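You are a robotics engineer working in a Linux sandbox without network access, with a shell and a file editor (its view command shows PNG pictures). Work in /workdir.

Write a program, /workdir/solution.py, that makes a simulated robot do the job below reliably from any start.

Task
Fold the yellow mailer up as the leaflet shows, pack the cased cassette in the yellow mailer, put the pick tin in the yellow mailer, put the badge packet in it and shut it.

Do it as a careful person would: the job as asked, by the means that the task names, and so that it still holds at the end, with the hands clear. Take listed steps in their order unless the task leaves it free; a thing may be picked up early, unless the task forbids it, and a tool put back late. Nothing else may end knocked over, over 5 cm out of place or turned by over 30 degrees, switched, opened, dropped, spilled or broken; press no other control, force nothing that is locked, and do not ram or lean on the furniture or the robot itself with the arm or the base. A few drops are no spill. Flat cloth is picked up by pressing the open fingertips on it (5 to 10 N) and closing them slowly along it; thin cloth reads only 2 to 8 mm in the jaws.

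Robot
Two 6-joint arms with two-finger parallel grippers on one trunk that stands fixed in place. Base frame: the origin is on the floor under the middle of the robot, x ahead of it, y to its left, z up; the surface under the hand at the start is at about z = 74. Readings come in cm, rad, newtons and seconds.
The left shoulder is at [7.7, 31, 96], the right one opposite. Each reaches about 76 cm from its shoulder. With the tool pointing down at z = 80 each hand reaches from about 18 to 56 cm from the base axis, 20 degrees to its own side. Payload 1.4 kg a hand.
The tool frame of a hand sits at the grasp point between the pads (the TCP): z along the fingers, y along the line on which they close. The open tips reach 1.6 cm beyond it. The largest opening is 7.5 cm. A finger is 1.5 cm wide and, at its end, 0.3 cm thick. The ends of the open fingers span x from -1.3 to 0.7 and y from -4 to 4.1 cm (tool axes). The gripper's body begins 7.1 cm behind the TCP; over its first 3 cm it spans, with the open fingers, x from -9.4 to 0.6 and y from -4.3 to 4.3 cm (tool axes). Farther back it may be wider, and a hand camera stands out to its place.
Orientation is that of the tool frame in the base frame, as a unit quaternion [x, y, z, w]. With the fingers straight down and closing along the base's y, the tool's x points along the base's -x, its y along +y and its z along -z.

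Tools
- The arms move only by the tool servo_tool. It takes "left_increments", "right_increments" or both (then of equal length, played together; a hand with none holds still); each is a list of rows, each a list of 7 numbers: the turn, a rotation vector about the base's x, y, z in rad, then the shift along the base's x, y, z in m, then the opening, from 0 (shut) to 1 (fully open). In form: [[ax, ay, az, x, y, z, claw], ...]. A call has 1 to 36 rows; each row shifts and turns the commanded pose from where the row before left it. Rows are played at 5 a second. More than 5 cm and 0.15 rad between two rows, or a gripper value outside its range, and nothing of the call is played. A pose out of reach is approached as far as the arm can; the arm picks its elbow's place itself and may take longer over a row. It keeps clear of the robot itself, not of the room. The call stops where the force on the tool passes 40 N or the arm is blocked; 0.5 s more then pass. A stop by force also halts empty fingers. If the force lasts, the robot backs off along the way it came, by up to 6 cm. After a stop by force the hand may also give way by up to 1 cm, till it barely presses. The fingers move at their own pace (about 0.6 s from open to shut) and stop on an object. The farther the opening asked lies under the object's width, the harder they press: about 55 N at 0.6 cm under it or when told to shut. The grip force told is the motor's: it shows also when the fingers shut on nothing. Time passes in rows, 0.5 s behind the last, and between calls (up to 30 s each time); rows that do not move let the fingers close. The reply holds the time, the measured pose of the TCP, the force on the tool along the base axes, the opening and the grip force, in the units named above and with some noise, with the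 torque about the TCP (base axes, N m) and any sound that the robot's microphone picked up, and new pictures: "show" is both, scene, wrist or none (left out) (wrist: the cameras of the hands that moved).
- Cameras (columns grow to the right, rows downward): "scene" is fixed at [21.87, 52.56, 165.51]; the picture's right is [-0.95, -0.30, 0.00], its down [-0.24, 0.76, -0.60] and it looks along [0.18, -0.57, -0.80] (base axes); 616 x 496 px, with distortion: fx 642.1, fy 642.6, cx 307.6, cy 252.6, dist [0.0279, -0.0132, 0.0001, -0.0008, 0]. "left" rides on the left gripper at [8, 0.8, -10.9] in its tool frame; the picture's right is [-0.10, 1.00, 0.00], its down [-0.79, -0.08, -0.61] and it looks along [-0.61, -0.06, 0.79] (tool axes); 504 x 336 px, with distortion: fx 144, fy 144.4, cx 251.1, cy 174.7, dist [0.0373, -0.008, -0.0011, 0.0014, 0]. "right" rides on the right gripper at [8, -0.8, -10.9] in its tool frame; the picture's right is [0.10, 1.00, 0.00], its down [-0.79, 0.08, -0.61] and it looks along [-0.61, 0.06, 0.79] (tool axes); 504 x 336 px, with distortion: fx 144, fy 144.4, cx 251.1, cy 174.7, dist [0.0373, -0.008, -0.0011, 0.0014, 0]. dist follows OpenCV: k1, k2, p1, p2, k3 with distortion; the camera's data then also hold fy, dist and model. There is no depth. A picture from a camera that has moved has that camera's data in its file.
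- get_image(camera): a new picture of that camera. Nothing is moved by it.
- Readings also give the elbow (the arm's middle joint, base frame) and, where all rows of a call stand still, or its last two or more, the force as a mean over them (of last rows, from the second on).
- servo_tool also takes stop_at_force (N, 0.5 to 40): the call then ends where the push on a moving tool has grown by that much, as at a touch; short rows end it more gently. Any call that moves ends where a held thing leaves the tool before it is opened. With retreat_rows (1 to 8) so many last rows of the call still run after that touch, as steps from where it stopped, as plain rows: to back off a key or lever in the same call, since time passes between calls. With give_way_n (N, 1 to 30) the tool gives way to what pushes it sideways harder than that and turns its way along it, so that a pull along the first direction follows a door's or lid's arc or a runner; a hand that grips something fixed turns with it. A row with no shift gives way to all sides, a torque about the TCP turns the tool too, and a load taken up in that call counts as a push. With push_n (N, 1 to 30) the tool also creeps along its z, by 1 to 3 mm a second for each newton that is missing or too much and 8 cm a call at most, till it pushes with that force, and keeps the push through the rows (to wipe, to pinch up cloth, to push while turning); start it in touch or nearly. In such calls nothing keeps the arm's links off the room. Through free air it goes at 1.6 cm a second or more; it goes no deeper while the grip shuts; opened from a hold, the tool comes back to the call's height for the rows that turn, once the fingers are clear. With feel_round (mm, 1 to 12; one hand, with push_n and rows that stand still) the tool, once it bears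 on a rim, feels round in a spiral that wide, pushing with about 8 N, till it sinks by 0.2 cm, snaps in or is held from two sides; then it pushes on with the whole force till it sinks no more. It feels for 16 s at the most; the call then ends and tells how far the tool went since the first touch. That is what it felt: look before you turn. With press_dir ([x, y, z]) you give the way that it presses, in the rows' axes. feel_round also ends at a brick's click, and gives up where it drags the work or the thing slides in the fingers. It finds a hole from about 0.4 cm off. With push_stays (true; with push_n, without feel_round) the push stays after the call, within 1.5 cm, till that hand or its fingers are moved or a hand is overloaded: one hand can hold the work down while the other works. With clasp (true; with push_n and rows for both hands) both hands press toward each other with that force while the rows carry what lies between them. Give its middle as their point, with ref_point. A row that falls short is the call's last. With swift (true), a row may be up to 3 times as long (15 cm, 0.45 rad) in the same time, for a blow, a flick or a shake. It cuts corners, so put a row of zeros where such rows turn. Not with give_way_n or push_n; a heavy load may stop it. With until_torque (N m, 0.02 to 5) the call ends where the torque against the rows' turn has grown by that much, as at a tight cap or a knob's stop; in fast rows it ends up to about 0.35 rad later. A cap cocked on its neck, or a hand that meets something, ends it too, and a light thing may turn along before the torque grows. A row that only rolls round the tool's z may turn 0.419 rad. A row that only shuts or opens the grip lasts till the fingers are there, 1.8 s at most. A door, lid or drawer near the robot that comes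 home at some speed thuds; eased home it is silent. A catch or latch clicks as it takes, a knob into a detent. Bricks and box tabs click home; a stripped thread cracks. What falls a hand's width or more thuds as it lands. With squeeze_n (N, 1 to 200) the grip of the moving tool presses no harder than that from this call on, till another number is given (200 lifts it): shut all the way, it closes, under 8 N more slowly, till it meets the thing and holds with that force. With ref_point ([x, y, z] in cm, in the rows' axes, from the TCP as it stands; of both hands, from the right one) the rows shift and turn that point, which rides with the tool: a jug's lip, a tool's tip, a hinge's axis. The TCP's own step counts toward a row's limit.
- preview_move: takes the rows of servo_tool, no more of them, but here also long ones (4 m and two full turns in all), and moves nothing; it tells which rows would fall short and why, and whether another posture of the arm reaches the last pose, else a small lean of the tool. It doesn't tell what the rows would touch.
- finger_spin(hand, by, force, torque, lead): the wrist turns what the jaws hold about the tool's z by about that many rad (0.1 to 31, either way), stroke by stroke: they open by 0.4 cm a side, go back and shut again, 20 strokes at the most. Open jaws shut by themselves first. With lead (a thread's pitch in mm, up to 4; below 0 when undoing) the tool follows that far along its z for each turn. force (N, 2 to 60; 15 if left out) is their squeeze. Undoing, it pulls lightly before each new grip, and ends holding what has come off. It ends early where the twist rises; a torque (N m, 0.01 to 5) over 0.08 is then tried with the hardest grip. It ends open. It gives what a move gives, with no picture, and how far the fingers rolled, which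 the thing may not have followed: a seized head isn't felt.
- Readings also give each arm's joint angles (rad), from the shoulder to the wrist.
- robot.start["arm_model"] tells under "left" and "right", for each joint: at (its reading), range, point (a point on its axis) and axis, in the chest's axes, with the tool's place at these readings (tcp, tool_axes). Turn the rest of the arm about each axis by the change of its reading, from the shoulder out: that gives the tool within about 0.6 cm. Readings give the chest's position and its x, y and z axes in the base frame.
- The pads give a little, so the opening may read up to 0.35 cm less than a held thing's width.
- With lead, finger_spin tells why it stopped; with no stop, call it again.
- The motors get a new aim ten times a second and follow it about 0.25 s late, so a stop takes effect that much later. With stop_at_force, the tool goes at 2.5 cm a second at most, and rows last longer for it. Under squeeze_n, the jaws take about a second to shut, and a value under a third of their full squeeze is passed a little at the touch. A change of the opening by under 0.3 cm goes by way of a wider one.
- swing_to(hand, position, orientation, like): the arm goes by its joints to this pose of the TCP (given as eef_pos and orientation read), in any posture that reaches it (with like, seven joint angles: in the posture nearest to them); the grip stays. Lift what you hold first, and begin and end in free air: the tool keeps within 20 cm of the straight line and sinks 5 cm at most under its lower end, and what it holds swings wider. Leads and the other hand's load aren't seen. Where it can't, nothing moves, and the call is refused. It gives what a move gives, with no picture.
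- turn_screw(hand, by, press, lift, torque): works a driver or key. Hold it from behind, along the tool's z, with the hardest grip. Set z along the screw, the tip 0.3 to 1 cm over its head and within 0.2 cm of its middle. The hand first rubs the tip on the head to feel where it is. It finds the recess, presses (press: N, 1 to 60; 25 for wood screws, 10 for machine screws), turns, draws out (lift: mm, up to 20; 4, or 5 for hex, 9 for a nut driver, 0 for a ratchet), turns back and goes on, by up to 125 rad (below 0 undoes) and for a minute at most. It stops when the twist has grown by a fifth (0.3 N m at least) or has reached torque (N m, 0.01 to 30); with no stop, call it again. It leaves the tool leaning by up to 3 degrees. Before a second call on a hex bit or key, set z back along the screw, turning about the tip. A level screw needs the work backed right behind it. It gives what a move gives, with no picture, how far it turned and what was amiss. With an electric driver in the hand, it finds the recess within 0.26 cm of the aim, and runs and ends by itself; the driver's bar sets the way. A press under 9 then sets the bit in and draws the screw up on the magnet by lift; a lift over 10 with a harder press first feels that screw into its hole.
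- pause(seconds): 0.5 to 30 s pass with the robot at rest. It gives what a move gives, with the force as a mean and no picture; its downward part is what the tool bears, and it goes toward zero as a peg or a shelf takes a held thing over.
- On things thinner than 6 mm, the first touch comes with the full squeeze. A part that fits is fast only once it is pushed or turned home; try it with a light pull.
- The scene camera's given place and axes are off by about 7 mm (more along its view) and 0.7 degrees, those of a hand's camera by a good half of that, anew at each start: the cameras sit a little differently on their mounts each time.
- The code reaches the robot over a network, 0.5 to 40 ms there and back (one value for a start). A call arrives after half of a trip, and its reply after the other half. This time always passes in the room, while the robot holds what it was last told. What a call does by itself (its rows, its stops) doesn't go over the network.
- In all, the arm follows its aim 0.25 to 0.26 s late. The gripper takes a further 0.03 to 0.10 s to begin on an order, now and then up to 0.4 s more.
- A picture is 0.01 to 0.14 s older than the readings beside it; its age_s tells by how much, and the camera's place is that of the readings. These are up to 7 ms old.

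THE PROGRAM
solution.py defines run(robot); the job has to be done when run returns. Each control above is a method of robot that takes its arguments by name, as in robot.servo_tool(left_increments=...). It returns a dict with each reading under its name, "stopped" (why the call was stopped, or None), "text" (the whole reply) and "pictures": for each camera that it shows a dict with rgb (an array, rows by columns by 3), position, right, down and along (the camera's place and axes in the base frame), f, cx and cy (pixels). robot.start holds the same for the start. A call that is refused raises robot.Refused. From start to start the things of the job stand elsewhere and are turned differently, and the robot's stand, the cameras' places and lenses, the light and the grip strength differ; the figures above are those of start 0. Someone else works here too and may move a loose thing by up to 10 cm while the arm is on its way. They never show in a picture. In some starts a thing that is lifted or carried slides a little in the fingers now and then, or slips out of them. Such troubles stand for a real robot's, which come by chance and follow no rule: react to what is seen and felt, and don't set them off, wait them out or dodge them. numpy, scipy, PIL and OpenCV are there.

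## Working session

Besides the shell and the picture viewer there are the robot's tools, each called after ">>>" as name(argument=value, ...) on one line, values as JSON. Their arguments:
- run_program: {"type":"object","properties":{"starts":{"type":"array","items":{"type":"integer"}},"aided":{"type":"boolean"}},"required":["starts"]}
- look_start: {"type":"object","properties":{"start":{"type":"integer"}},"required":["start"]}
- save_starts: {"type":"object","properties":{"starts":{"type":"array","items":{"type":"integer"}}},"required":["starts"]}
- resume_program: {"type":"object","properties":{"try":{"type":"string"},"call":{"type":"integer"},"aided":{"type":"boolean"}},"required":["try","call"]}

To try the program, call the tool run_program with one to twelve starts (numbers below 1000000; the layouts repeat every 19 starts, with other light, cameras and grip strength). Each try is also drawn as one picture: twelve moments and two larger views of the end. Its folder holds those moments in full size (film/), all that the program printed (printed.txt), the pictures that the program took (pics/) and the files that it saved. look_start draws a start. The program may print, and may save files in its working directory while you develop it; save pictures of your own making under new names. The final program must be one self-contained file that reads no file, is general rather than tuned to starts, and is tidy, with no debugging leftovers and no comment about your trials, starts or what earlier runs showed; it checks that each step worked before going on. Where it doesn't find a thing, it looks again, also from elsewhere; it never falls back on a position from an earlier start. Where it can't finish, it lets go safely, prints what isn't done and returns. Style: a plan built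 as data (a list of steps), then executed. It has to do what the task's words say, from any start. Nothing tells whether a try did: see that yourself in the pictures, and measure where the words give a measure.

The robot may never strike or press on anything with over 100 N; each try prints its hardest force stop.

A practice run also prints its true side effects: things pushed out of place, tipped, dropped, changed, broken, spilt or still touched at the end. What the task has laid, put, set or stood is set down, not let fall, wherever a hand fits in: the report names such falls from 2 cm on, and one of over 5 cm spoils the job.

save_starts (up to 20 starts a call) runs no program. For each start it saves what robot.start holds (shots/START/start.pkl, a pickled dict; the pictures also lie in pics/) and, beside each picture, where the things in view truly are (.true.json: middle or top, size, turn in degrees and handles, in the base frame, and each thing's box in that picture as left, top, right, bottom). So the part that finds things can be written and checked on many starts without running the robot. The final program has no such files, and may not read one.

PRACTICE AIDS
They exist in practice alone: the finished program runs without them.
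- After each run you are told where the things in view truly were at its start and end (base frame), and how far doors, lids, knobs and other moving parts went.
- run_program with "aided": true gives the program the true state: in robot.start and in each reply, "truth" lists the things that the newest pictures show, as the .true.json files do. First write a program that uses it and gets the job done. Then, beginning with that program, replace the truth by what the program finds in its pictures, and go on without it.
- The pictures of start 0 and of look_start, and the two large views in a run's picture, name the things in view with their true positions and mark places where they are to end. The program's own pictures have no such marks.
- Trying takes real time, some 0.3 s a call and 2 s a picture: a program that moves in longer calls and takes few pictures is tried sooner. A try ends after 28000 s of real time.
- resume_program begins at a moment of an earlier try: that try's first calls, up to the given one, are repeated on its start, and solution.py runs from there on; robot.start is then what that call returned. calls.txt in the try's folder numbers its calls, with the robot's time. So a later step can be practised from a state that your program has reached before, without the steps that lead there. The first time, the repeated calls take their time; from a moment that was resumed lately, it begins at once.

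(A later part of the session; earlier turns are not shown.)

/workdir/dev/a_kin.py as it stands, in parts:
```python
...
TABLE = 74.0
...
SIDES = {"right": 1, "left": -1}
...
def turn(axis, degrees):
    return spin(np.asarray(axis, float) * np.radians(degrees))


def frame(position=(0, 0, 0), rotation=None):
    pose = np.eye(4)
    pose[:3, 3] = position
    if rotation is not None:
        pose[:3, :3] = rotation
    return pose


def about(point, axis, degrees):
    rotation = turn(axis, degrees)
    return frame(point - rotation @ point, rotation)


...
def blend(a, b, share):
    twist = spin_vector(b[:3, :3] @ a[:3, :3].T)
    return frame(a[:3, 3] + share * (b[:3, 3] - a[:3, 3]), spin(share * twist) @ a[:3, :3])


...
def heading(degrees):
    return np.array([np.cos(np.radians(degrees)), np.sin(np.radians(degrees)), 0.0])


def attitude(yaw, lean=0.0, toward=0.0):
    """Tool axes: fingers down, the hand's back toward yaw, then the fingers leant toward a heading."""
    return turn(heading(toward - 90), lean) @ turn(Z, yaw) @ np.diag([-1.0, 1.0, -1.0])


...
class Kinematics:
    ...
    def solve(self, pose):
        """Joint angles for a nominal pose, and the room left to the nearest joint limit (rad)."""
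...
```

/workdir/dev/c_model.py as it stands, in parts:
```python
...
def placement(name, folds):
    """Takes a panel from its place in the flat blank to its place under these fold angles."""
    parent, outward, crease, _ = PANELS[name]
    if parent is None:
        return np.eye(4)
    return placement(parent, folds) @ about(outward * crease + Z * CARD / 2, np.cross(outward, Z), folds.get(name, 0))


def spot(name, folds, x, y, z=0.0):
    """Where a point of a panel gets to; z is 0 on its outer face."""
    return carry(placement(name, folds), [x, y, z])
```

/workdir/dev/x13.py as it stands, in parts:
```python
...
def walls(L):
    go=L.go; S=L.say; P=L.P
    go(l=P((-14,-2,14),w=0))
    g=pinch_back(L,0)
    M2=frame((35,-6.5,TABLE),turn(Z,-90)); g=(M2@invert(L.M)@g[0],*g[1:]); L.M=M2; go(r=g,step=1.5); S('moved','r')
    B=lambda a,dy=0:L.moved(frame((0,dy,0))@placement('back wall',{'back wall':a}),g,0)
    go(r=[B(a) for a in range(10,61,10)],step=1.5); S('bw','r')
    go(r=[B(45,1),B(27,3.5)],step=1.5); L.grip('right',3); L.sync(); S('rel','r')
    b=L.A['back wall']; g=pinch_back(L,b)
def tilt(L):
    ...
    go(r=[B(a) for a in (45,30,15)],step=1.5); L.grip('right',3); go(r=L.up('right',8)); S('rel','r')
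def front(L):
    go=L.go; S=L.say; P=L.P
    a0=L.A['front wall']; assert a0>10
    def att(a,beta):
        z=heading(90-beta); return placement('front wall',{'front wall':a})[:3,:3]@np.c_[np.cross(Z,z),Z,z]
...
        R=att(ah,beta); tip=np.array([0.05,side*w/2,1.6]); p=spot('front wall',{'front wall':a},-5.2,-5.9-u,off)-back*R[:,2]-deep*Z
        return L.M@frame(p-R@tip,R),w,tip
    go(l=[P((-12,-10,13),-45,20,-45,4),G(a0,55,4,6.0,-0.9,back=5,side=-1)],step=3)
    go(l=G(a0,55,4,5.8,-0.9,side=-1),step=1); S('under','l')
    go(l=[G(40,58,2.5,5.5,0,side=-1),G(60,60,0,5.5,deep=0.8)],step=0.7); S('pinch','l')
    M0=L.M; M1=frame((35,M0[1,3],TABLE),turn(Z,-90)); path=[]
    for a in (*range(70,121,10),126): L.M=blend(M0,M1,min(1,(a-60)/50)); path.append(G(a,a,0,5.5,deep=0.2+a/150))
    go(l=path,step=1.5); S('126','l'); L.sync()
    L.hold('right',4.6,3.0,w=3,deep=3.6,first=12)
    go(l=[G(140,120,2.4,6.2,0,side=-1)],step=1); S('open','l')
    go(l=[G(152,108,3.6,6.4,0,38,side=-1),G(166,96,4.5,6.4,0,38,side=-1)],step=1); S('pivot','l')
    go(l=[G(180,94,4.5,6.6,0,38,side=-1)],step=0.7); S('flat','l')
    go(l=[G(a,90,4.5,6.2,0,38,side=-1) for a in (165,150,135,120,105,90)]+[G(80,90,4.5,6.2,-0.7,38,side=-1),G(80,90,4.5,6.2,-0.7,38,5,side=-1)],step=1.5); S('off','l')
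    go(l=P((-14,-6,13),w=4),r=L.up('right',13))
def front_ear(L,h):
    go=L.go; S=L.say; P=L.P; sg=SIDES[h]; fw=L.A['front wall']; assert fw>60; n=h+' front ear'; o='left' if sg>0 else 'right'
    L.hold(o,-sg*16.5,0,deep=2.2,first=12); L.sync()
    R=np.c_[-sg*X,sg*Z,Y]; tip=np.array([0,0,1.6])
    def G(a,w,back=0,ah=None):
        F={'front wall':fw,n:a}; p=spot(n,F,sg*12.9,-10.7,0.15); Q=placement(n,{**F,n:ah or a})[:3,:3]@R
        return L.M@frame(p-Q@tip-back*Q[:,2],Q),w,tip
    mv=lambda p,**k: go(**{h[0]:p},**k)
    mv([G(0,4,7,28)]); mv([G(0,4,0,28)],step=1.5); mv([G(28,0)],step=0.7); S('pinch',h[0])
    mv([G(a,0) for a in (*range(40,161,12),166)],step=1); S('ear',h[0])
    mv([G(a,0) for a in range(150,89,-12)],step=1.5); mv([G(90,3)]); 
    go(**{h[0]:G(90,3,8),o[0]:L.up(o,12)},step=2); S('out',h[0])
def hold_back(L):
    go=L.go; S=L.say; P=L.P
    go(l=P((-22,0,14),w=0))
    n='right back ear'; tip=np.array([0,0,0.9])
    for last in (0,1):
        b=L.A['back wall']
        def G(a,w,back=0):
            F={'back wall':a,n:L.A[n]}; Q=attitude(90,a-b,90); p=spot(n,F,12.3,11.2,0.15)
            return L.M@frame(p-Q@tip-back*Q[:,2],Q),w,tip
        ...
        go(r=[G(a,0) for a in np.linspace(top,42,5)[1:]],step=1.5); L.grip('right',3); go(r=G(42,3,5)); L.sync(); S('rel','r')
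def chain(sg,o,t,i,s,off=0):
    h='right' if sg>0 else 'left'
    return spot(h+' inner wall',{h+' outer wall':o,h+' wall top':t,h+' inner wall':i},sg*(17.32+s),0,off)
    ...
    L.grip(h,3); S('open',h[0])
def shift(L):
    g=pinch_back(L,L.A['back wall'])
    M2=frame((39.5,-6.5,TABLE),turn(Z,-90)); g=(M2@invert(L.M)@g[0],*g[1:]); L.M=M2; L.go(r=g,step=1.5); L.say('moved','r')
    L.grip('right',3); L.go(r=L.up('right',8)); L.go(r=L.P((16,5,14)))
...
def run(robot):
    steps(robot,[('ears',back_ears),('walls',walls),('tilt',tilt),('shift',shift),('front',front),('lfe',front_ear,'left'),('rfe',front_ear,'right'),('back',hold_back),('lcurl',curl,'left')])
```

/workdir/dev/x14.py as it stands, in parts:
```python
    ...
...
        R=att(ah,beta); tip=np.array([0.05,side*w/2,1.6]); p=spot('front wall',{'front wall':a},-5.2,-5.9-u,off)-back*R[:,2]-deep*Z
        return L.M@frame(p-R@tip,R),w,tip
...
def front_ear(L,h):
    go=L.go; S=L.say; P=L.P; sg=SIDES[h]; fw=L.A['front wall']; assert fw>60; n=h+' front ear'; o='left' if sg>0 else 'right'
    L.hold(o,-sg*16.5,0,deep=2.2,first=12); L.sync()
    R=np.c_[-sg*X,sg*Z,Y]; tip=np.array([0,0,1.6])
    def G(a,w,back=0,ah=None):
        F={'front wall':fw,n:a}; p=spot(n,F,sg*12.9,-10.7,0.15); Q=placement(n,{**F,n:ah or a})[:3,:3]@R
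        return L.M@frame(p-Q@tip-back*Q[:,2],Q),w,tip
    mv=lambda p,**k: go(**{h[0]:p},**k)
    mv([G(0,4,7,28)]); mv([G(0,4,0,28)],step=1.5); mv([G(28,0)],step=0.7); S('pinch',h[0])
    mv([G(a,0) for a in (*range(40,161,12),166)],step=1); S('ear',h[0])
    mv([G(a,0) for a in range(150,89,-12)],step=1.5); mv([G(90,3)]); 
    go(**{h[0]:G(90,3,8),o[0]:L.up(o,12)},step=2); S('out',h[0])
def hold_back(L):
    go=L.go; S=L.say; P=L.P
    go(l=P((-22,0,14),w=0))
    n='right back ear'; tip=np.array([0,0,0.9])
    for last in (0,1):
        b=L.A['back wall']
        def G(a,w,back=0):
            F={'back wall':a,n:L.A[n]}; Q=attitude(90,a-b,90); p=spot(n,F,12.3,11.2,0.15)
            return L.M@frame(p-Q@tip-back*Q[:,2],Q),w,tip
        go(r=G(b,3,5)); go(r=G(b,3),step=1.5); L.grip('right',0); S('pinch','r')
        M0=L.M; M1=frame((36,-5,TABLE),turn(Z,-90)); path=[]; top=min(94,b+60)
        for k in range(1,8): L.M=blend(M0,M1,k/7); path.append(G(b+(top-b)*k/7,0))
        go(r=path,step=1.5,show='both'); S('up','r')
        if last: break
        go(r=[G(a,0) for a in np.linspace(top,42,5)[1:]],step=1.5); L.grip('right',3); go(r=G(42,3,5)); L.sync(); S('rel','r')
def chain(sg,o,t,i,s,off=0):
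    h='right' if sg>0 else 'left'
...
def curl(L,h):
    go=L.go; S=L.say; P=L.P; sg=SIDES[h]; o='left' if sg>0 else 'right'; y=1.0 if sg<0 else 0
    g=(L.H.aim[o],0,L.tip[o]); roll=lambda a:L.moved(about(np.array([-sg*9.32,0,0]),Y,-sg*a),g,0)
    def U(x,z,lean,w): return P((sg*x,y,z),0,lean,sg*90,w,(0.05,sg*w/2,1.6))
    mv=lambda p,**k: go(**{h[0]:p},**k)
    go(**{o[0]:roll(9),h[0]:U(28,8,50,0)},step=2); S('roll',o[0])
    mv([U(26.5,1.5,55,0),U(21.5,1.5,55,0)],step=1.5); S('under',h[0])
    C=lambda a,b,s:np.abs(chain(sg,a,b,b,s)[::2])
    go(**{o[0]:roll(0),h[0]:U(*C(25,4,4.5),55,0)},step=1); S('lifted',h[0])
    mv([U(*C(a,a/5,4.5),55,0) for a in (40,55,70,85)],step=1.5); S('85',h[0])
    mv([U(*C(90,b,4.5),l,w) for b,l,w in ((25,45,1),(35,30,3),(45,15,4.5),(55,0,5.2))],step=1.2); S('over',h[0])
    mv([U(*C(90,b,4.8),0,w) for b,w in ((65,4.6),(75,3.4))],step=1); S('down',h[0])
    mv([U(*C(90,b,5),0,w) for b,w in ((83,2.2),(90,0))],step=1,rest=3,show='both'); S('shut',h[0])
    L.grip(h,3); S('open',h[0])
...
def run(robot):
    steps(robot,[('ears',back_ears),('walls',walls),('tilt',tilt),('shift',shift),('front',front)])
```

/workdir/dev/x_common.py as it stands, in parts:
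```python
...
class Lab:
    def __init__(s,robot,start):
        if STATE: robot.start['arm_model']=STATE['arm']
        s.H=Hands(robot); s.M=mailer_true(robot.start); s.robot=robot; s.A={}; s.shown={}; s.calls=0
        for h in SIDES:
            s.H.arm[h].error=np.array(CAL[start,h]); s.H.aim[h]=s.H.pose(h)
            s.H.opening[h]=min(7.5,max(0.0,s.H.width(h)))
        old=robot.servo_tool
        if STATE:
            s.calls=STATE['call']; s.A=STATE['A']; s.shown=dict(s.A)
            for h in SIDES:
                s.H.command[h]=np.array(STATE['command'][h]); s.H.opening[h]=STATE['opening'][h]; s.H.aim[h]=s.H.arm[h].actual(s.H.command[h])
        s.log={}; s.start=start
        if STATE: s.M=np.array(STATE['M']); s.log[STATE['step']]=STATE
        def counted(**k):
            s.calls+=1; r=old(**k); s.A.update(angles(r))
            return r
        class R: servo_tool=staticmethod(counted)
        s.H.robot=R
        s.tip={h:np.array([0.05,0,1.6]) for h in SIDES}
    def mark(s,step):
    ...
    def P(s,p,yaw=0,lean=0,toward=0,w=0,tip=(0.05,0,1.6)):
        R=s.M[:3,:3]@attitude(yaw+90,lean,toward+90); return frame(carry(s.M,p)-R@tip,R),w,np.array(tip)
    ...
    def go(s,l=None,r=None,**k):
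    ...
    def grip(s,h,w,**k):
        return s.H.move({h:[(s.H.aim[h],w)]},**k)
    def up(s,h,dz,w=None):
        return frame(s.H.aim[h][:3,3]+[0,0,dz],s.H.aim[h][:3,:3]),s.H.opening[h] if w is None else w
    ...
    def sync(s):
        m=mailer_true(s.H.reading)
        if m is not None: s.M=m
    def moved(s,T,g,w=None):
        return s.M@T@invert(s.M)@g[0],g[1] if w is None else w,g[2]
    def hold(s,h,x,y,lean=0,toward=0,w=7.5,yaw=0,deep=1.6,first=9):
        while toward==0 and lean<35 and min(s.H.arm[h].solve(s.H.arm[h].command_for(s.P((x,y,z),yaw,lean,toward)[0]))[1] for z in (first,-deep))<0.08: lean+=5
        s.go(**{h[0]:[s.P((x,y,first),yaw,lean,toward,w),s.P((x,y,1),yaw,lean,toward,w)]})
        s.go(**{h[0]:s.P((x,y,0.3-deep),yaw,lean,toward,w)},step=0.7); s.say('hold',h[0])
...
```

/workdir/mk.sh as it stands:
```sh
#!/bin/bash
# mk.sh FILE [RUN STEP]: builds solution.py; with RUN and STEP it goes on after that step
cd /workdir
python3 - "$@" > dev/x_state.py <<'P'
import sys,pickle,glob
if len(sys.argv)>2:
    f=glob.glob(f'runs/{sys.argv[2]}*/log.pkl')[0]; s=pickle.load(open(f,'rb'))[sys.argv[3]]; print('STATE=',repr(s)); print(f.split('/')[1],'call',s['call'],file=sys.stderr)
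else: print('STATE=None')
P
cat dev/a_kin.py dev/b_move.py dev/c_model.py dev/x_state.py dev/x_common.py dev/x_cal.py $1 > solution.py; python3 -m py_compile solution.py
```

```bash
cd /workdir; python3 - <<'E'
s=open('/workdir/dev/x14.py').read()
s=s.replace("    L.hold(o,-sg*16.5,0,deep=2.2,first=12); L.sync()","    go(**{h[0]:P((sg*14,-6,19),w=4)}); S('free'); L.hold(o,-sg*16.5,0,deep=2.2,first=12); L.sync()")
s=s.replace("go(**{h[0]:G(90,3,8),o[0]:L.up(o,12)},step=2); S('out',h[0])","go(**{h[0]:G(90,3,8)},step=2); S('out',h[0])\n    if sg<0: go(l=P((-14,-3,18),w=4)); go(r=L.up('right',12))")
s=s.replace("    go(l=P((-22,0,14),w=0))\n","")
s=s.replace("L.grip('right',0); S('pinch','r')\n        M0","L.grip('right',0); S('pinch','r'); go(l=L.up('left',5))\n        M0")
s=s.replace("""        go(r=[G(a,0) for a in np.linspace(top,42,5)[1:]],step=1.5); L.grip('right',3); go(r=G(42,3,5)); L.sync(); S('rel','r')
""","""        r=L.robot.pause(seconds=20); L.hold('left',-16.5,0,deep=2.2,first=5)
        go(r=[G(a,0) for a in np.linspace(top,42,5)[1:]],step=1.5); L.grip('right',3); go(r=G(42,3,5)); L.sync(); S('rel','r')
""")
s=s.replace("('front',front)","('front',front),('lfe',front_ear,'left'),('rfe',front_ear,'right'),('back',hold_back)")
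open('/workdir/dev/x14.py','w').write(s)
s=open('/workdir/dev/x_common.py').read()
s=s.replace("        s.H.robot=R\n","        s.H.robot=R; wait=robot.pause\n        def pause(**k): s.calls+=1; return wait(**k)\n        class W: pass\n        s.robot=W(); s.robot.pause=pause; s.robot.start=robot.start\n")
open('/workdir/dev/x_common.py','w').write(s)
E
./mk.sh dev/x14.py 037 front; sed -i "s/'call': 61/'call': 64/" solution.py; tail -2 runs/037_start6/calls.txt
```

```text
63 162.4 s servo_tool
64 163.4 s servo_tool037_start6 call 61
```

>>> resume_program(try="037_start6", call=64, aided=true)

```text
start 6: the program ran to its end; ended at 243 s after 32 calls; force stops 0; side effects: mailer left inner is still touched; picture: runs/038_start6/film.png
truly, at the start (base frame, cm): yellow mailer middle [32.6, -3.9, 74.1], turned -103.0 degrees; cased cassette middle [50.3, -36.3, 77.4], turned -44.0 degrees; yellow mailer inside top [33.0, -3.9, 74.3], turned -103.0 degrees; pick tin middle [27.3, 22.3, 74.8], turned -118.0 degrees; badge packet middle [37.1, 27.4, 74.8], turned -1.0 degrees; yellow mailer right outer wall middle [29.5, -16.5, 74.1], turned to -0.0 degrees (shut 90.0, open 0.0); yellow mailer right wall top middle [28.6, -20.4, 74.1], turned to 0.0 degrees (shut 90.0, open 0.0); yellow mailer right back ear middle [39.0, -17.4, 74.1], turned to 0.0 degrees (shut 90.0, open 0.0); yellow mailer right front ear middle [20.7, -13.0, 74.1], turned to -0.0 degrees (shut 90.0, open 0.0); yellow mailer left front ear middle [26.1, 9.7, 74.1], turned to -0.0 degrees (shut 90.0, open 0.0); yellow mailer left wall top middle [36.5, 12.7, 74.1], turned to 0.0 degrees (shut 90.0, open 0.0); yellow mailer right inner wall middle [27.7, -24.2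, 74.1], turned to 0.0 degrees (shut 90.0, open 0.0); yellow mailer left outer wall middle [35.6, 8.8, 74.1], turned to -0.0 degrees (shut 90.0, open 0.0); yellow mailer back wall middle [41.9, -6.1, 74.1], turned to -0.0 degrees (shut 90.0, open 0.0); yellow mailer left inner wall middle [37.4, 16.5, 74.1], turned to 0.0 degrees (shut 90.0, open 0.0); yellow mailer front wall middle [23.3, -1.6, 74.1], turned to -0.0 degrees (shut 90.0, open 0.0)
truly, at the end (base frame, cm): yellow mailer middle [37.5, -4.0, 74.2], turned -96.0 degrees; cased cassette middle [50.3, -36.3, 77.4], turned -44.0 degrees; yellow mailer inside top [37.9, -4.0, 74.3], turned -96.0 degrees; pick tin middle [27.3, 22.4, 74.8], turned -118.0 degrees; badge packet middle [37.1, 27.4, 74.8], turned -1.0 degrees; yellow mailer right back ear middle [43.7, -13.8, 78.4], turned to 86.0 degrees (shut 90.0, open 0.0); yellow mailer left outer wall middle [38.8, 9.0, 74.2], turned to -0.0 degrees (shut 90.0, open 0.0); yellow mailer left wall top middle [39.1, 12.9, 74.1], turned to -0.3 degrees (shut 90.0, open 0.0); yellow mailer left inner wall middle [39.5, 16.8, 74.1], turned to 0.3 degrees (shut 90.0, open 0.0); yellow mailer left front ear middle [33.6, 5.7, 78.4], turned to 84.6 degrees (shut 90.0, open 0.0); yellow mailer right lid wing middle [52.7, -16.5, 81.9], turned to 0.1 degrees (shut 90.0, open 0.0); yellow mailer back wall middle [46.3, -4.9, 76.4], turned to 36.9 degrees (shut 90.0, open 0.0); yellow mailer left back ear middle [45.4, 4.3, 78.4], turned to 88.7 degrees (shut 90.0, open 0.0); yellow mailer right outer wall middle [36.2, -16.9, 74.2], turned to 0.0 degrees (shut 90.0, open 0.0); yellow mailer right front ear middle [31.8, -12.8, 78.4], turned to 81.7 degrees (shut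 90.0, open 0.0); yellow mailer lid middle [53.8, -5.6, 81.9], turned to -1.2 degrees (shut 90.0, open 0.0)
truly, parts that move: yellow mailer right outer wall turns from 90 (shut) to 0 (open) degrees: -0 at the start, -0.6 to 1.5 on the way, 0 at the end; yellow mailer right wall top turns from 90 (shut) to 0 (open) degrees: 0 at the start, -0.4 to 0.1 on the way, -0.4 at the end; yellow mailer right back ear turns from 90 (shut) to 0 (open) degrees: 0 at the start, 0 to 90.1 on the way, 86 at the end; yellow mailer right front ear turns from 90 (shut) to 0 (open) degrees: -0 at the start, -1.3 to 156.1 on the way, 81.7 at the end; yellow mailer left front ear turns from 90 (shut) to 0 (open) degrees: -0 at the start, -2.2 to 164.4 on the way, 84.6 at the end; yellow mailer left wall top turns from 90 (shut) to 0 (open) degrees: 0 at the start, -2.5 to 2.1 on the way, -0.3 at the end; yellow mailer right inner wall turns from 90 (shut) to 0 (open) degrees: 0 at the start, -0.3 to 0.4 on the way, 0.3 at the end; yellow mailer left outer wall turns from 90 (shut) to 0 (open) degrees: -0 at the start, -0.8 to 5.1 on the way, -0 at the end
# lfe
free[65] M-0.0,0.1,0,t25
hold[67] r(16.4,-0.0,0.3 F1,-2,22 w7.5) bw25 low2 M0.0,-0.4,0,t1
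pinch[70] l(-12.5,-5.8,5.3 F-4,-5,1 w0.2) lfe29 M-0.1,-0.4,1,t1
ear[71] l(-4.7,-6.3,4.5 F3,2,-4 w0.2) lfe164 low5 lwt2 M-0.1,-0.2,0,t0
out[74] l(-9.2,-5.8,13.1 F-2,-1,-3 w3.0) lfe85 M-0.1,-0.2,0,t1
# rfe
free[77] low0 M0.0,0.0,0,t25
hold[79] l(-16.5,-0.1,0.9 F0,-5,18 w7.5) lwt-2 liw6 M0.0,-0.5,0,t7
pinch[82] r(12.3,-5.7,5.1 F1,-3,1 w0.2) rfe28 fw68 M0.0,-0.5,-1,t6
ear[83] r(5.7,-5.8,5.3 F-0,2,3 w0.3) rfe156 lwt-1 fw66 M-0.1,-0.1,0,t5
out[86] r(9.0,-5.7,13.2 F-1,1,-2 w3.0) rfe82 M-0.1,-0.2,0,t7
# back
pinch[89] r(9.0,9.2,5.4 F2,-1,0 w0.2) M0.0,0.0,0,t7
up[91] r(8.6,3.2,6.0 F1,0,5 w0.2) rbe86 lwt1 liw1 bw80 M-0.9,0.8,-3,t0
hold[94] l(-16.0,0.8,0.4 F-2,-2,9 w7.5) rbe84 M-1.0,1.2,-6,t0
FAIL Trouble("right hand out of reach, approached as far as the arm can: row 1 (row 1: the arm can't take that pose from this posture; short by 0.0 cm and 0.052 rad)") [('run', 500), ('steps', 392), ('hold_back', 476)]
```

```bash
cd /workdir; python3 - <<'E'
s=open('/workdir/dev/x13.py').read()
a=s.index("def front(L)"); b=s.index("def chain("); c=s.index("def shift(")
new='''def front(L):
    go=L.go; S=L.say; P=L.P
    a0=L.A['front wall']; assert a0>10
    def att(a,beta):
        z=heading(90-beta); return placement('front wall',{'front wall':a})[:3,:3]@np.c_[np.cross(Z,z),Z,z]
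    def G(a,ah,w,u=5.6,off=0.15,beta=45,back=0,side=0,deep=0):
        R=att(ah,beta); tip=np.array([0.05,side*w/2,1.6]); p=spot('front wall',{'front wall':a},-5,-5.9-u,off)-back*R[:,2]-deep*Z
        return L.M@frame(p-R@tip,R),w,tip
    go(l=[P((-12,-10,13),-45,20,-45,4),G(a0,55,4,6.0,-0.9,back=5,side=-1)],step=3)
    go(l=G(a0,55,4,5.8,-0.9,side=-1),step=1)
    go(l=[G(40,58,2.5,5.5,0,side=-1),G(60,60,0,5.5,deep=0.8)],step=0.7); S('pinch','l')
    M0=L.M; M1=frame((35,-8,TABLE),turn(Z,-90)); path=[]
    for a in (*range(70,121,10),126): L.M=blend(M0,M1,min(1,(a-60)/50)); path.append(G(a,a,0,5.5,deep=0.2+a/150))
    go(l=path,step=1.5); S('126','l'); L.sync()
    L.hold('right',4.6,3.0,w=3,deep=3.6,first=12)
    go(l=[G(140,120,2.4,6.2,0,side=-1),G(152,108,3.3,6.4,0,40,side=-1),G(166,96,3.8,6.4,0,38,side=-1)],step=1)
    go(l=[G(180,94,3.8,6.6,0,38,side=-1)],step=0.7); S('flat','l')
    L.robot.pause(seconds=30)
    go(l=[G(a,90,3.8,6.2,0,38,side=-1) for a in (165,150,135,120,105,90)]+[G(80,90,3.8,6.2,-0.7,38,side=-1),G(80,90,3.8,6.2,-0.7,38,5,side=-1)],step=1.5); S('off','l')
    go(l=P((-16,-5,13),w=7.5))
def front_ear(L,h):
    go=L.go; S=L.say; P=L.P; sg=SIDES[h]; fw=L.A['front wall']; assert fw>60; n=h+' front ear'; o='left' if sg>0 else 'right'
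    L.hold(o,-sg*16.5,0,deep=2.0,first=12); L.sync(); go(**{h[0]:L.up(h,13)})
    R=np.c_[-sg*X,sg*Z,Y]; tip=np.array([0,0,1.6])
    def G(a,w,back=0,ah=None):
        F={'front wall':fw,n:a}; p=spot(n,F,sg*12.9,-10.7,0.15); Q=placement(n,{**F,n:ah or a})[:3,:3]@R
        return L.M@frame(p-Q@tip-back*Q[:,2],Q),w,tip
    mv=lambda p,**k: go(**{h[0]:p},**k); a0=L.A[n]
    mv([G(a0,4,7,28)]); mv([G(a0,4,0,28)],step=1.5); mv([G(28,0)],step=0.7); S('pinch',h[0])
    mv([G(a,0) for a in (*range(40,161,12),168)],step=1,rest=15); S('ear',h[0])
    mv([G(a,0) for a in range(150,89,-12)],step=1.5); mv([G(90,3)]); mv([G(90,3,8)],step=2); S('out',h[0])
def hold_back(L):
    go=L.go; S=L.say; P=L.P; n='right back ear'; tip=np.array([0,0,0.9])
    L.hold('left',-16.5,0,deep=2.0,first=12); go(r=L.up('right',13)); L.sync()
    for last in (0,1):
        b=L.A['back wall']
        def G(a,w,back=0):
            F={'back wall':a,n:90}; Q=attitude(90,a-b,90); p=spot(n,F,12.3,11.2,0.15)
            return L.M@frame(p-Q@tip-back*Q[:,2],Q),w,tip
        go(r=G(b,3,5)); go(r=G(b,3),step=1.5); L.grip('right',0); S('pinch','r'); go(l=L.up('left',5))
        M0=L.M; M1=frame((36,-7,TABLE),turn(Z,-90)); path=[]; top=min(95,b+62)
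        for k in range(1,8): L.M=blend(M0,M1,k/7); path.append(G(b+(top-b)*k/7,0))
        go(r=path,step=1.5,rest=15,show='both'); S('up','r'); print(L.H.reading['right_joint angles'],L.H.arm['right'].solve(L.H.command['right']))
        if last: break
        go(r=[G(a,0) for a in np.linspace(top,40,5)[1:]],step=1.5); L.sync(); L.hold('left',-16.5,0,deep=2.0,first=5)
        L.grip('right',3); go(r=G(40,3,5)); L.sync(); S('rel','r')
'''
s=s[:a]+new+s[b:]
s=s.replace("""    go(r=[B(a) for a in range(10,61,10)],step=1.5); S('bw','r')
    go(r=[B(a) for a in (45,30,15)],step=1.5); L.grip('right',3); go(r=L.up('right',8)); S('rel','r')
""","")
s=s.replace("('lfe',front_ear,'left'),('rfe',front_ear,'right')","('rfe',front_ear,'right'),('lfe',front_ear,'left')")
open('/workdir/dev/x15.py','w').write(s)
E
./mk.sh dev/x15.py 027 shift
```

```text
027_start6 call 54
```

>>> resume_program(try="027_start6", call=54, aided=true)

```text
start 6: the program ran to its end; ended at 237 s after 59 calls; force stops 0; side effects: mailer right back ear is still touched; mailer left dust is still touched; mailer left inner is still touched; picture: runs/039_start6/film.png
truly, at the start (base frame, cm): yellow mailer middle [32.6, -3.9, 74.1], turned -103.0 degrees; cased cassette middle [50.3, -36.3, 77.4], turned -44.0 degrees; yellow mailer inside top [33.0, -3.9, 74.3], turned -103.0 degrees; pick tin middle [27.3, 22.3, 74.8], turned -118.0 degrees; badge packet middle [37.1, 27.4, 74.8], turned -1.0 degrees; yellow mailer right outer wall middle [29.5, -16.5, 74.1], turned to -0.0 degrees (shut 90.0, open 0.0); yellow mailer right wall top middle [28.6, -20.4, 74.1], turned to 0.0 degrees (shut 90.0, open 0.0); yellow mailer right back ear middle [39.0, -17.4, 74.1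], turned to 0.0 degrees (shut 90.0, open 0.0); yellow mailer right front ear middle [20.7, -13.0, 74.1], turned to -0.0 degrees (shut 90.0, open 0.0); yellow mailer left front ear middle [26.1, 9.7, 74.1], turned to -0.0 degrees (shut 90.0, open 0.0); yellow mailer left wall top middle [36.5, 12.7, 74.1], turned to 0.0 degrees (shut 90.0, open 0.0); yellow mailer right inner wall middle [27.7, -24.2, 74.1], turned to 0.0 degrees (shut 90.0, open 0.0); yellow mailer left outer wall middle [35.6, 8.8, 74.1], turned to -0.0 degrees (shut 90.0, open 0.0); yellow mailer back wall middle [41.9, -6.1, 74.1], turned to -0.0 degrees (shut 90.0, open 0.0); yellow mailer left inner wall middle [37.4, 16.5, 74.1], turned to 0.0 degrees (shut 90.0, open 0.0); yellow mailer front wall middle [23.3, -1.6, 74.1], turned to -0.0 degrees (shut 90.0, open 0.0)
truly, at the end (base frame, cm): yellow mailer middle [39.6, -9.9, 74.1], turned -109.0 degrees; cased cassette middle [50.3, -36.3, 77.4], turned -44.0 degrees; yellow mailer inside top [40.0, -10.0, 74.3], turned -109.0 degrees; pick tin middle [27.3, 22.3, 74.8], turned -118.0 degrees; badge packet middle [37.1, 27.4, 74.8], turned -1.0 degrees; yellow mailer right back ear middle [39.5, -19.7, 77.6], turned to 82.7 degrees (shut 90.0, open 0.0); yellow mailer right front ear middle [33.3, -17.2, 77.9], turned to 90.7 degrees (shut 90.0, open 0.0); yellow mailer left inner wall middle [43.4, 1.4, 85.3], turned to 9.8 degrees (shut 90.0, open 0.0); yellow mailer left wall top middle [43.4, 1.4, 81.4], turned to 11.1 degrees (shut 90.0, open 0.0); yellow mailer right outer wall middle [35.4, -22.2, 74.2], turned to 0.1 degrees (shut 90.0, open 0.0); yellow mailer left lid wing middle [49.9, -2.1, 87.0], turned to -23.7 degrees (shut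 90.0, open 0.0); yellow mailer right lid wing middle [41.9, -22.2, 87.1], turned to 0.1 degrees (shut 90.0, open 0.0); yellow mailer left outer wall middle [43.0, 0.2, 77.6], turned to 70.0 degrees (shut 90.0, open 0.0); yellow mailer left back ear middle [45.5, -2.3, 77.6], turned to 89.0 degrees (shut 90.0, open 0.0); yellow mailer right wall top middle [34.1, -25.9, 74.2], turned to 0.0 degrees (shut 90.0, open 0.0); yellow mailer back wall middle [45.0, -11.7, 77.8], turned to 92.3 degrees (shut 90.0, open 0.0)
truly, parts that move: yellow mailer right outer wall turns from 90 (shut) to 0 (open) degrees: -0 at the start, -0.2 to 8.7 on the way, 0.1 at the end; yellow mailer right wall top turns from 90 (shut) to 0 (open) degrees: 0 at the start, -0.1 to 0 on the way, 0 at the end; yellow mailer right back ear turns from 90 (shut) to 0 (open) degrees: 0 at the start, 0 to 90.4 on the way, 82.7 at the end; yellow mailer right front ear turns from 90 (shut) to 0 (open) degrees: -0 at the start, -23.1 to 163.7 on the way, 90.7 at the end; yellow mailer left front ear turns from 90 (shut) to 0 (open) degrees: -0 at the start, -23.1 to 164.9 on the way, 94.6 at the end; yellow mailer left wall top turns from 90 (shut) to 0 (open) degrees: 0 at the start, -0.2 to 11.1 on the way, 11.1 at the end; yellow mailer right inner wall turns from 90 (shut) to 0 (open) degrees: 0 at the start, 0 to 0.2 on the way, 0.1 at the end; yellow mailer left outer wall turns from 90 (shut) to 0 (open) degrees: -0 at the start, -1.8 to 78.3 on the way, 70 at the end
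# front
pinch[57] l(-4.7,-8.3,4.8 F-0,-2,1 w0.3) fw54 M0.4,0.3,0,t4
126[58] l(-4.7,-1.9,4.3 F-1,-6,5 w0.3) fw123 M0.5,1.4,-1,t1
hold[60] r(4.5,3.0,0.2 F-2,0,17 w3.0)
flat[62] l(-4.9,-2.1,3.1 F-3,-0,11 w3.9) lfe-15 fw143 bw27 rfe-15
off[64] l(-8.0,-7.8,9.8 F2,1,-1 w3.9) lfe-10 fw86 rfe-10
# rfe
hold[67] l(-16.3,0.0,0.1 F-0,-1,8 w7.5)
pinch[71] r(12.3,-4.9,5.0 F2,-3,2 w0.2) rfe29 M0.1,-0.4,-1,t0
ear[73] r(5.3,-5.4,4.9 F-0,1,0 w0.2) rfe164 low-2 M0.1,-0.1,-1,t1
out[76] r(9.0,-2.9,12.8 F2,-1,-3 w3.0) low-0 rfe91 M0.1,-0.1,-1,t0
# lfe
hold[78] r(16.5,0.1,0.4 F-0,-5,17 w7.5)
pinch[82] l(-12.2,-4.7,5.3 F-4,-5,0 w0.2) lfe29 M0.0,-0.1,1,t1
ear[84] l(-5.1,-5.6,4.9 F3,1,0 w0.2) lfe165 fw85 M0.0,-0.1,1,t0
out[87] l(-9.0,-3.1,12.7 F4,4,-1 w3.0) lfe92 fw86 M0.0,-0.1,1,t0
# back
hold[89] l(-16.5,0.1,0.1 F-2,-2,10 w7.4)
pinch[93] r(8.8,9.2,5.6 F-1,-3,0 w0.2)
up[95] r(9.0,3.2,6.0 F2,1,2 w0.2) rbe82 lfe96 bw86 M-0.7,1.9,-9,t0
[0.646, 0.377, 0.0, 2.77, -1.028, 2.169, 0.421] (array([ 0.65,  0.39,  2.78, -1.03,  2.16,  0.42]), np.float64(0.278942558236138))
hold[98] l(-16.3,0.0,0.1 F-2,-2,10 w7.4) rbe89 bw38
rel[100] r(9.0,6.5,10.6 F-1,4,-1 w3.0)
pinch[103] r(8.9,8.0,6.2 F1,-0,1 w0.2)
up[105] r(8.9,2.7,5.7 F1,1,3 w0.2) rbe81 bw92 M-0.9,2.3,-10,t1
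[0.632, 0.304, 0.0, 2.728, -0.817, 2.121, 0.461] (array([ 0.64,  0.32,  2.74, -0.83,  2.11,  0.46]), np.float64(0.31689457482799943))
# lcurl
roll[106] r(10.1,2.1,5.8 F1,-1,5 w0.2) row9 fw85 M-0.1,-0.2,1,t9
under[107] l(-21.4,0.7,1.0 F-3,5,-3 w0.0) M-0.0,-0.3,1,t9
lifted[108] l(-20.6,0.8,5.1 F-2,4,-2 w0.0) liw8 lwt9 row2 low17 M-0.1,-0.3,1,t2
85[109] l(-9.7,1.7,11.3 F-7,6,-1 w0.0) liw5 rbe82 lwt6 llw-2 low78 lbe89 M0.8,0.5,-2,t1
LAG left 7.9
over[110] l(-10.7,6.1,9.3 F-11,13,9 w5.1) liw8 row0 lwt9 llw-17 low69 M3.5,2.0,-9,t0
LAG left 8.2
down[111] l(-10.6,7.0,8.2 F-12,4,12 w3.3) llw-21 low72 M3.5,1.9,-9,t0
LAG left 8.1
shut[112] l(-10.7,7.6,7.6 F-9,1,13 w0.0) llw-16 M3.5,1.9,-9,t0
open[113] l(-11.8,7.8,7.6 F-12,3,12 w2.9) lwt11 llw-24 low70 M3.5,1.9,-9,t0
```

```bash
cd /workdir; python3 - <<'E'
s=open('/workdir/dev/x15.py').read()
s=s.replace("L.hold('left',-16.5,0,deep=2.0,first=12); go(r=L.up('right',13)); L.sync()","L.hold('left',-16.5,-2,25,deep=2.4,first=12); go(r=L.up('right',13)); L.sync()")
a=s.index("L.grip('right',0); S('pinch','r'); go(l=L.up('left',5))"); b=s.index("def chain(")
s=s[:a]+'''L.grip('right',0); S('pinch','r')
        top=min(95,b+62)
        go(r=[G(a,0) for a in np.linspace(b,top,8)[1:]],step=1.5,rest=15,show='both'); S('up','r')
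        if last: break
        go(r=[G(a,0) for a in np.linspace(top,40,5)[1:]],step=1.5)
        L.grip('right',3); go(r=G(40,3,5)); L.sync(); S('rel','r')
    go(l=P((-20,-2,8),0,25,0,7.5)); S('free')
'''+s[b:]
s=s.replace("y=1.0 if sg<0 else 0","y=0.5").replace("""return P((sg*x,y,z),0,lean,sg*90,w,(0.05,sg*w/2,1.6))""","""
        R=turn(Y,sg*lean)@attitude(90,30,90); tip=np.array([0.05,sg*w/2,1.6]); return L.M@frame([sg*x,y,z]-R@tip,R),w,tip""")
open('/workdir/dev/x15.py','w').write(s)
E
./mk.sh dev/x15.py 039 lfe
```

```text
039_start6 call 87
```

>>> resume_program(try="039_start6", call=87, aided=true)

```text
start 6: the program ran to its end; ended at 233 s after 23 calls; force stops 0; side effects: mailer right back ear is still touched; mailer left side is still touched; mailer left roll is still touched; mailer left inner is still touched; picture: runs/040_start6/film.png
truly, at the start (base frame, cm): yellow mailer middle [32.6, -3.9, 74.1], turned -103.0 degrees; cased cassette middle [50.3, -36.3, 77.4], turned -44.0 degrees; yellow mailer inside top [33.0, -3.9, 74.3], turned -103.0 degrees; pick tin middle [27.3, 22.3, 74.8], turned -118.0 degrees; badge packet middle [37.1, 27.4, 74.8], turned -1.0 degrees; yellow mailer right outer wall middle [29.5, -16.5, 74.1], turned to -0.0 degrees (shut 90.0, open 0.0); yellow mailer right wall top middle [28.6, -20.4, 74.1], turned to 0.0 degrees (shut 90.0, open 0.0); yellow mailer right back ear middle [39.0, -17.4, 74.1], turned to 0.0 degrees (shut 90.0, open 0.0); yellow mailer right front ear middle [20.7, -13.0, 74.1], turned to -0.0 degrees (shut 90.0, open 0.0); yellow mailer left front ear middle [26.1, 9.7, 74.1], turned to -0.0 degrees (shut 90.0, open 0.0); yellow mailer left wall top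 middle [36.5, 12.7, 74.1], turned to 0.0 degrees (shut 90.0, open 0.0); yellow mailer right inner wall middle [27.7, -24.2, 74.1], turned to 0.0 degrees (shut 90.0, open 0.0); yellow mailer left outer wall middle [35.6, 8.8, 74.1], turned to -0.0 degrees (shut 90.0, open 0.0); yellow mailer back wall middle [41.9, -6.1, 74.1], turned to -0.0 degrees (shut 90.0, open 0.0); yellow mailer left inner wall middle [37.4, 16.5, 74.1], turned to 0.0 degrees (shut 90.0, open 0.0); yellow mailer front wall middle [23.3, -1.6, 74.1], turned to -0.0 degrees (shut 90.0, open 0.0)
truly, at the end (base frame, cm): yellow mailer middle [37.5, -9.2, 74.1], turned -94.0 degrees; cased cassette middle [50.3, -36.3, 77.4], turned -44.0 degrees; pick tin middle [27.3, 22.3, 74.8], turned -118.0 degrees; badge packet middle [37.1, 27.4, 74.8], turned -1.0 degrees; yellow mailer left wall top middle [38.1, -0.2, 81.7], turned to 47.5 degrees (shut 90.0, open 0.0); yellow mailer right back ear middle [40.0, -18.5, 77.6], turned to 89.7 degrees (shut 90.0, open 0.0); yellow mailer left inner wall middle [37.9, -4.0, 81.1], turned to 55.8 degrees (shut 90.0, open 0.0); yellow mailer left outer wall middle [38.1, 0.0, 77.8], turned to 90.3 degrees (shut 90.0, open 0.0); yellow mailer right front ear middle [33.4, -17.9, 77.8], turned to 90.5 degrees (shut 90.0, open 0.0); yellow mailer left front ear middle [34.6, -0.1, 77.8], turned to 91.6 degrees (shut 90.0, open 0.0); yellow mailer right outer wall middle [36.6, -22.2, 74.2], turned to 0.3 degrees (shut 90.0, open 0.0); yellow mailer left lid wing middle [44.3, 1.2, 87.2], turned to -1.5 degrees (shut 90.0, open 0.0); yellow mailer right lid wing middle [42.6, -20.6, 87.2], turned to 0.1 degrees (shut 90.0, open 0.0); yellow mailer right wall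 top middle [36.3, -26.2, 74.2], turned to -0.2 degrees (shut 90.0, open 0.0); yellow mailer back wall middle [43.3, -9.7, 77.8], turned to 91.0 degrees (shut 90.0, open 0.0); yellow mailer lid middle [43.4, -9.7, 87.2], turned to -2.9 degrees (shut 90.0, open 0.0)
truly, parts that move: yellow mailer right outer wall turns from 90 (shut) to 0 (open) degrees: -0 at the start, -0.2 to 8.3 on the way, 0.3 at the end; yellow mailer right wall top turns from 90 (shut) to 0 (open) degrees: 0 at the start, -0.2 to 0.1 on the way, -0.2 at the end; yellow mailer right back ear turns from 90 (shut) to 0 (open) degrees: 0 at the start, 0 to 92.6 on the way, 89.7 at the end; yellow mailer right front ear turns from 90 (shut) to 0 (open) degrees: -0 at the start, -22.6 to 162.8 on the way, 90.5 at the end; yellow mailer left front ear turns from 90 (shut) to 0 (open) degrees: -0 at the start, -22.6 to 165 on the way, 91.6 at the end; yellow mailer left wall top turns from 90 (shut) to 0 (open) degrees: 0 at the start, -0.3 to 76.4 on the way, 47.5 at the end; yellow mailer right inner wall turns from 90 (shut) to 0 (open) degrees: 0 at the start, 0 to 0.3 on the way, 0.2 at the end; yellow mailer left outer wall turns from 90 (shut) to 0 (open) degrees: -0 at the start, -0.1 to 90.4 on the way, 90.3 at the end
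# back
hold[89] l(-16.2,-2.1,0.3 F-3,-7,22 w7.5) M-0.0,0.2,0,t0
pinch[93] r(8.8,9.2,5.5 F-0,0,0 w0.2)
up[94] r(9.0,3.0,5.9 F1,-1,4 w0.2) bw88 M0.1,0.2,0,t0
rel[97] r(9.0,6.4,10.6 F-0,1,-1 w3.0) bw41
pinch[100] r(8.8,7.8,6.3 F0,-1,1 w0.2)
up[101] r(8.8,2.5,5.6 F1,0,3 w0.2) rbe91 bw92 M-0.0,0.2,1,t0
free[102] M-0.0,0.3,1,t0
# lcurl
roll[103] r(9.5,2.2,5.6 F-1,0,1 w0.2) row8 M0.0,-0.1,0,t8
under[104] l(-21.6,0.5,1.4 F-2,-1,2 w0.0) M0.0,-0.1,0,t8
lifted[105] l(-20.6,0.3,5.4 F-0,1,-4 w0.0) liw8 lwt9 row2 low20 M-0.1,-0.2,1,t2
85[106] l(-8.5,0.4,11.5 F-2,2,1 w0.0) liw10 lwt10 llw-6 low88 lbe90
over[107] l(-3.6,1.3,8.1 F-7,-4,3 w5.2) liw43 lwt47 low90 llw-2 l-4 M0.3,0.2,-2,t0
LAG left 4.0
down[108] l(-5.5,1.8,7.4 F-0,-3,17 w3.4) lwt55 liw46 lbe92 M0.4,0.3,-3,t0
LAG left 5.1
shut[109] l(-8.3,2.1,7.4 F-3,-5,21 w0.7) lwt76 rbe90 liw93 M0.5,0.5,-4,t0
open[110] l(-7.3,2.1,7.4 F-3,-7,20 w3.0) lwt48 liw56 M0.5,0.5,-4,t0
```

```bash
cd /workdir; python3 - <<'E'
s=open('/workdir/dev/x15.py').read()
a=s.index("    mv([U(*C(90,b,4.5),l,w)"); b=s.index("def shift(")
s=s[:a]+'''    mv([U(8.6,11.7,55,3),U(8.3,11.6,52,6.5),U(5.6,10.6,40,6.8),U(4.3,8.2,20,6.7)],step=1.2); S('over',h[0])
    mv([U(4.5,5.8,5,5.7),U(5.5,3.9,0,4.4)],step=1); S('down',h[0])
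    mv([U(7,2.7,0,2.7)],step=1); S('down',h[0])
    mv([U(8.5,2.3,0,0.9),U(8.95,2.3,0,0)],step=1,rest=4,show='both'); S('shut',h[0]); print(L.H.reading['text'][-300:])
    L.grip(h,3); S('open',h[0])
'''+s[b:]
open('/workdir/dev/x15.py','w').write(s)
E
./mk.sh dev/x15.py 040 back
```

```text
040_start6 call 102
```

>>> resume_program(try="040_start6", call=102, aided=true)

```text
start 6: the program ran to its end; ended at 235 s after 9 calls; force stops 0; side effects: mailer right back ear is still touched; mailer left inner is still touched; picture: runs/041_start6/film.png
truly, at the start (base frame, cm): yellow mailer middle [32.6, -3.9, 74.1], turned -103.0 degrees; cased cassette middle [50.3, -36.3, 77.4], turned -44.0 degrees; yellow mailer inside top [33.0, -3.9, 74.3], turned -103.0 degrees; pick tin middle [27.3, 22.3, 74.8], turned -118.0 degrees; badge packet middle [37.1, 27.4, 74.8], turned -1.0 degrees; yellow mailer right outer wall middle [29.5, -16.5, 74.1], turned to -0.0 degrees (shut 90.0, open 0.0); yellow mailer right wall top middle [28.6, -20.4, 74.1], turned to 0.0 degrees (shut 90.0, open 0.0); yellow mailer right back ear middle [39.0, -17.4, 74.1], turned to 0.0 degrees (shut 90.0, open 0.0); yellow mailer right front ear middle [20.7, -13.0, 74.1], turned to -0.0 degrees (shut 90.0, open 0.0); yellow mailer left front ear middle [26.1, 9.7, 74.1], turned to -0.0 degrees (shut 90.0, open 0.0); yellow mailer left wall top middle [36.5, 12.7, 74.1], turned to 0.0 degrees (shut 90.0, open 0.0); yellow mailer right inner wall middle [27.7, -24.2, 74.1], turned to 0.0 degrees (shut 90.0, open 0.0); yellow mailer left outer wall middle [35.6, 8.8, 74.1], turned to -0.0 degrees (shut 90.0, open 0.0); yellow mailer back wall middle [41.9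, -6.1, 74.1], turned to -0.0 degrees (shut 90.0, open 0.0); yellow mailer left inner wall middle [37.4, 16.5, 74.1], turned to 0.0 degrees (shut 90.0, open 0.0); yellow mailer front wall middle [23.3, -1.6, 74.1], turned to -0.0 degrees (shut 90.0, open 0.0)
truly, at the end (base frame, cm): yellow mailer middle [37.0, -9.0, 74.1], turned -91.0 degrees; cased cassette middle [50.3, -36.3, 77.4], turned -44.0 degrees; pick tin middle [27.3, 22.3, 74.8], turned -118.0 degrees; badge packet middle [37.1, 27.4, 74.8], turned -1.0 degrees; yellow mailer left inner wall middle [37.2, -1.4, 78.6], turned to 117.2 degrees (shut 90.0, open 0.0); yellow mailer left outer wall middle [37.2, 0.4, 77.8], turned to 89.3 degrees (shut 90.0, open 0.0); yellow mailer left wall top middle [37.2, 0.2, 81.7], turned to 41.6 degrees (shut 90.0, open 0.0); yellow mailer right back ear middle [40.0, -18.0, 77.6], turned to 91.6 degrees (shut 90.0, open 0.0); yellow mailer left front ear middle [33.7, 0.0, 77.8], turned to 89.9 degrees (shut 90.0, open 0.0); yellow mailer right front ear middle [33.4, -17.9, 77.8], turned to 90.5 degrees (shut 90.0, open 0.0); yellow mailer right outer wall middle [36.8, -22.0, 74.2], turned to 0.3 degrees (shut 90.0, open 0.0); yellow mailer right lid wing middle [42.7, -20.1, 87.2], turned to 0.1 degrees (shut 90.0, open 0.0); yellow mailer back wall middle [42.8, -9.1, 77.8], turned to 91.2 degrees (shut 90.0, open 0.0); yellow mailer right wall top middle [36.7, -26.0, 74.2], turned to -0.2 degrees (shut 90.0, open 0.0); yellow mailer left lid wing middle [43.2, 1.8, 87.2], turned to -1.5 degrees (shut 90.0, open 0.0); yellow mailer front wall middle [30.9, -8.9, 77.8], turned to 86.3 degrees (shut 90.0, open 0.0)
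truly, parts that move: yellow mailer right outer wall turns from 90 (shut) to 0 (open) degrees: -0 at the start, -0 to 8.3 on the way, 0.3 at the end; yellow mailer right wall top turns from 90 (shut) to 0 (open) degrees: 0 at the start, -0.2 to 0 on the way, -0.2 at the end; yellow mailer right back ear turns from 90 (shut) to 0 (open) degrees: 0 at the start, 0 to 92.6 on the way, 91.6 at the end; yellow mailer right front ear turns from 90 (shut) to 0 (open) degrees: -0 at the start, -0 to 90.5 on the way, 90.5 at the end; yellow mailer left front ear turns from 90 (shut) to 0 (open) degrees: -0 at the start, -0 to 92 on the way, 89.9 at the end; yellow mailer left wall top turns from 90 (shut) to 0 (open) degrees: 0 at the start, -0.2 to 54.5 on the way, 41.6 at the end; yellow mailer right inner wall turns from 90 (shut) to 0 (open) degrees: 0 at the start, 0 to 0.3 on the way, 0.2 at the end; yellow mailer left outer wall turns from 90 (shut) to 0 (open) degrees: -0 at the start, -0 to 90.4 on the way, 89.3 at the end
# lcurl
roll[103] r(9.5,2.6,5.1 F-1,2,2 w0.2) row8 M0.0,-0.1,0,t8
under[104] l(-21.6,0.6,1.5 F-2,0,-2 w0.0) M0.0,-0.1,0,t8
lifted[105] l(-20.5,0.3,5.4 F0,3,-5 w0.0) liw8 lwt9 row2 low20 M-0.1,-0.2,1,t1
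85[106] l(-8.5,0.5,11.6 F-2,-4,-1 w0.0) liw10 lwt11 llw-5 low87 lbe90
over[107] l(-4.4,1.0,9.0 F-3,-1,2 w6.6) lwt23 liw57 low90 llw-3 M0.2,0.1,-1,t0
down[108] l(-5.0,1.3,5.2 F1,1,4 w4.1) liw109 llw-2 M0.2,0.1,-1,t0
down[109] l(-6.5,1.2,3.9 F2,1,4 w2.7) liw135 lwt19 lfe90 M0.3,0.0,-1,t0
shut[110] l(-8.6,1.2,3.7 F-0,-0,4 w0.9) liw124 lwt54 M0.3,0.0,-1,t0

right_grasp_force: 50.7
right_joint angles: [0.557, 0.279, 0.0, 2.723, -0.763, 2.077, 0.44]
right_elbow: [13.88, -24.93, 121.44]
left joints allow a turn about the tool's z of: [2.967, -1.222]
chest position: [-0.02, -0.0, 96.0]
chest axes: [[1.0, 0.0, 0.0001], [0.0, 1.0, 0.0], [-0.0001, 0.0, 1.0]]
open[111] l(-8.3,1.2,3.6 F0,0,3 w3.0) liw117 lwt42 M0.3,0.0,-1,t0
```

```bash
cd /workdir; python3 - <<'E'
s=open('/workdir/dev/x15.py').read()
a=s.index("    go(**{o[0]:roll(9),h[0]"); b=s.index("def shift(")
s=s[:a]+'''    if sg<0: g=L.moved(about(np.array([0,5.9,0.15]),X,-4),g,0)
    go(**{o[0]:roll(9),h[0]:U(28,8,50,0)},step=2); S('roll',o[0])
    mv([U(26.5,1.5,55,0),U(21.5,1.5,55,0)],step=1.5)
    C=lambda a,b,s:np.abs(chain(sg,a,b,b,s)[::2])
    go(**{o[0]:roll(0),h[0]:U(*C(25,4,3.2),55,0)},step=1); S('lifted',h[0])
    mv([U(*C(a,a/8,2.2),55,0) for a in (40,55,70,85)],step=1.5); S('85',h[0])
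    def V(psi,r,lean,w,ff=0): 
        a=np.radians(psi); return U(9.32-r*np.sin(a)-ff*np.cos(a),7.46+r*np.cos(a)-ff*np.sin(a),lean,w)
    mv([V(10,2.9,55,3),V(20,2.9,52,5.5),V(45,3.0,42,5.6,0.6)],step=1.2); S('45',h[0])
    mv([V(70,3.3,28,5.8,0.8),V(95,3.8,14,5.6,0.8)],step=1); S('95',h[0])
    mv([V(120,4.4,4,4.8,0.8),V(140,5.1,0,3.7,0.6)],step=1); S('140',h[0])
    mv([V(155,5.8,0,2.6,0.3),V(166,6.4,0,1.6)],step=1); S('166',h[0])
    mv([U(8.5,0.3,0,0.9),U(8.95,0,0,0)],step=1,rest=4,show='both'); S('shut',h[0])
    L.grip(h,3); S('open',h[0])
'''+s[b:]
open('/workdir/dev/x15.py','w').write(s)
E
./mk.sh dev/x15.py 040 back
```

```text
040_start6 call 102
```

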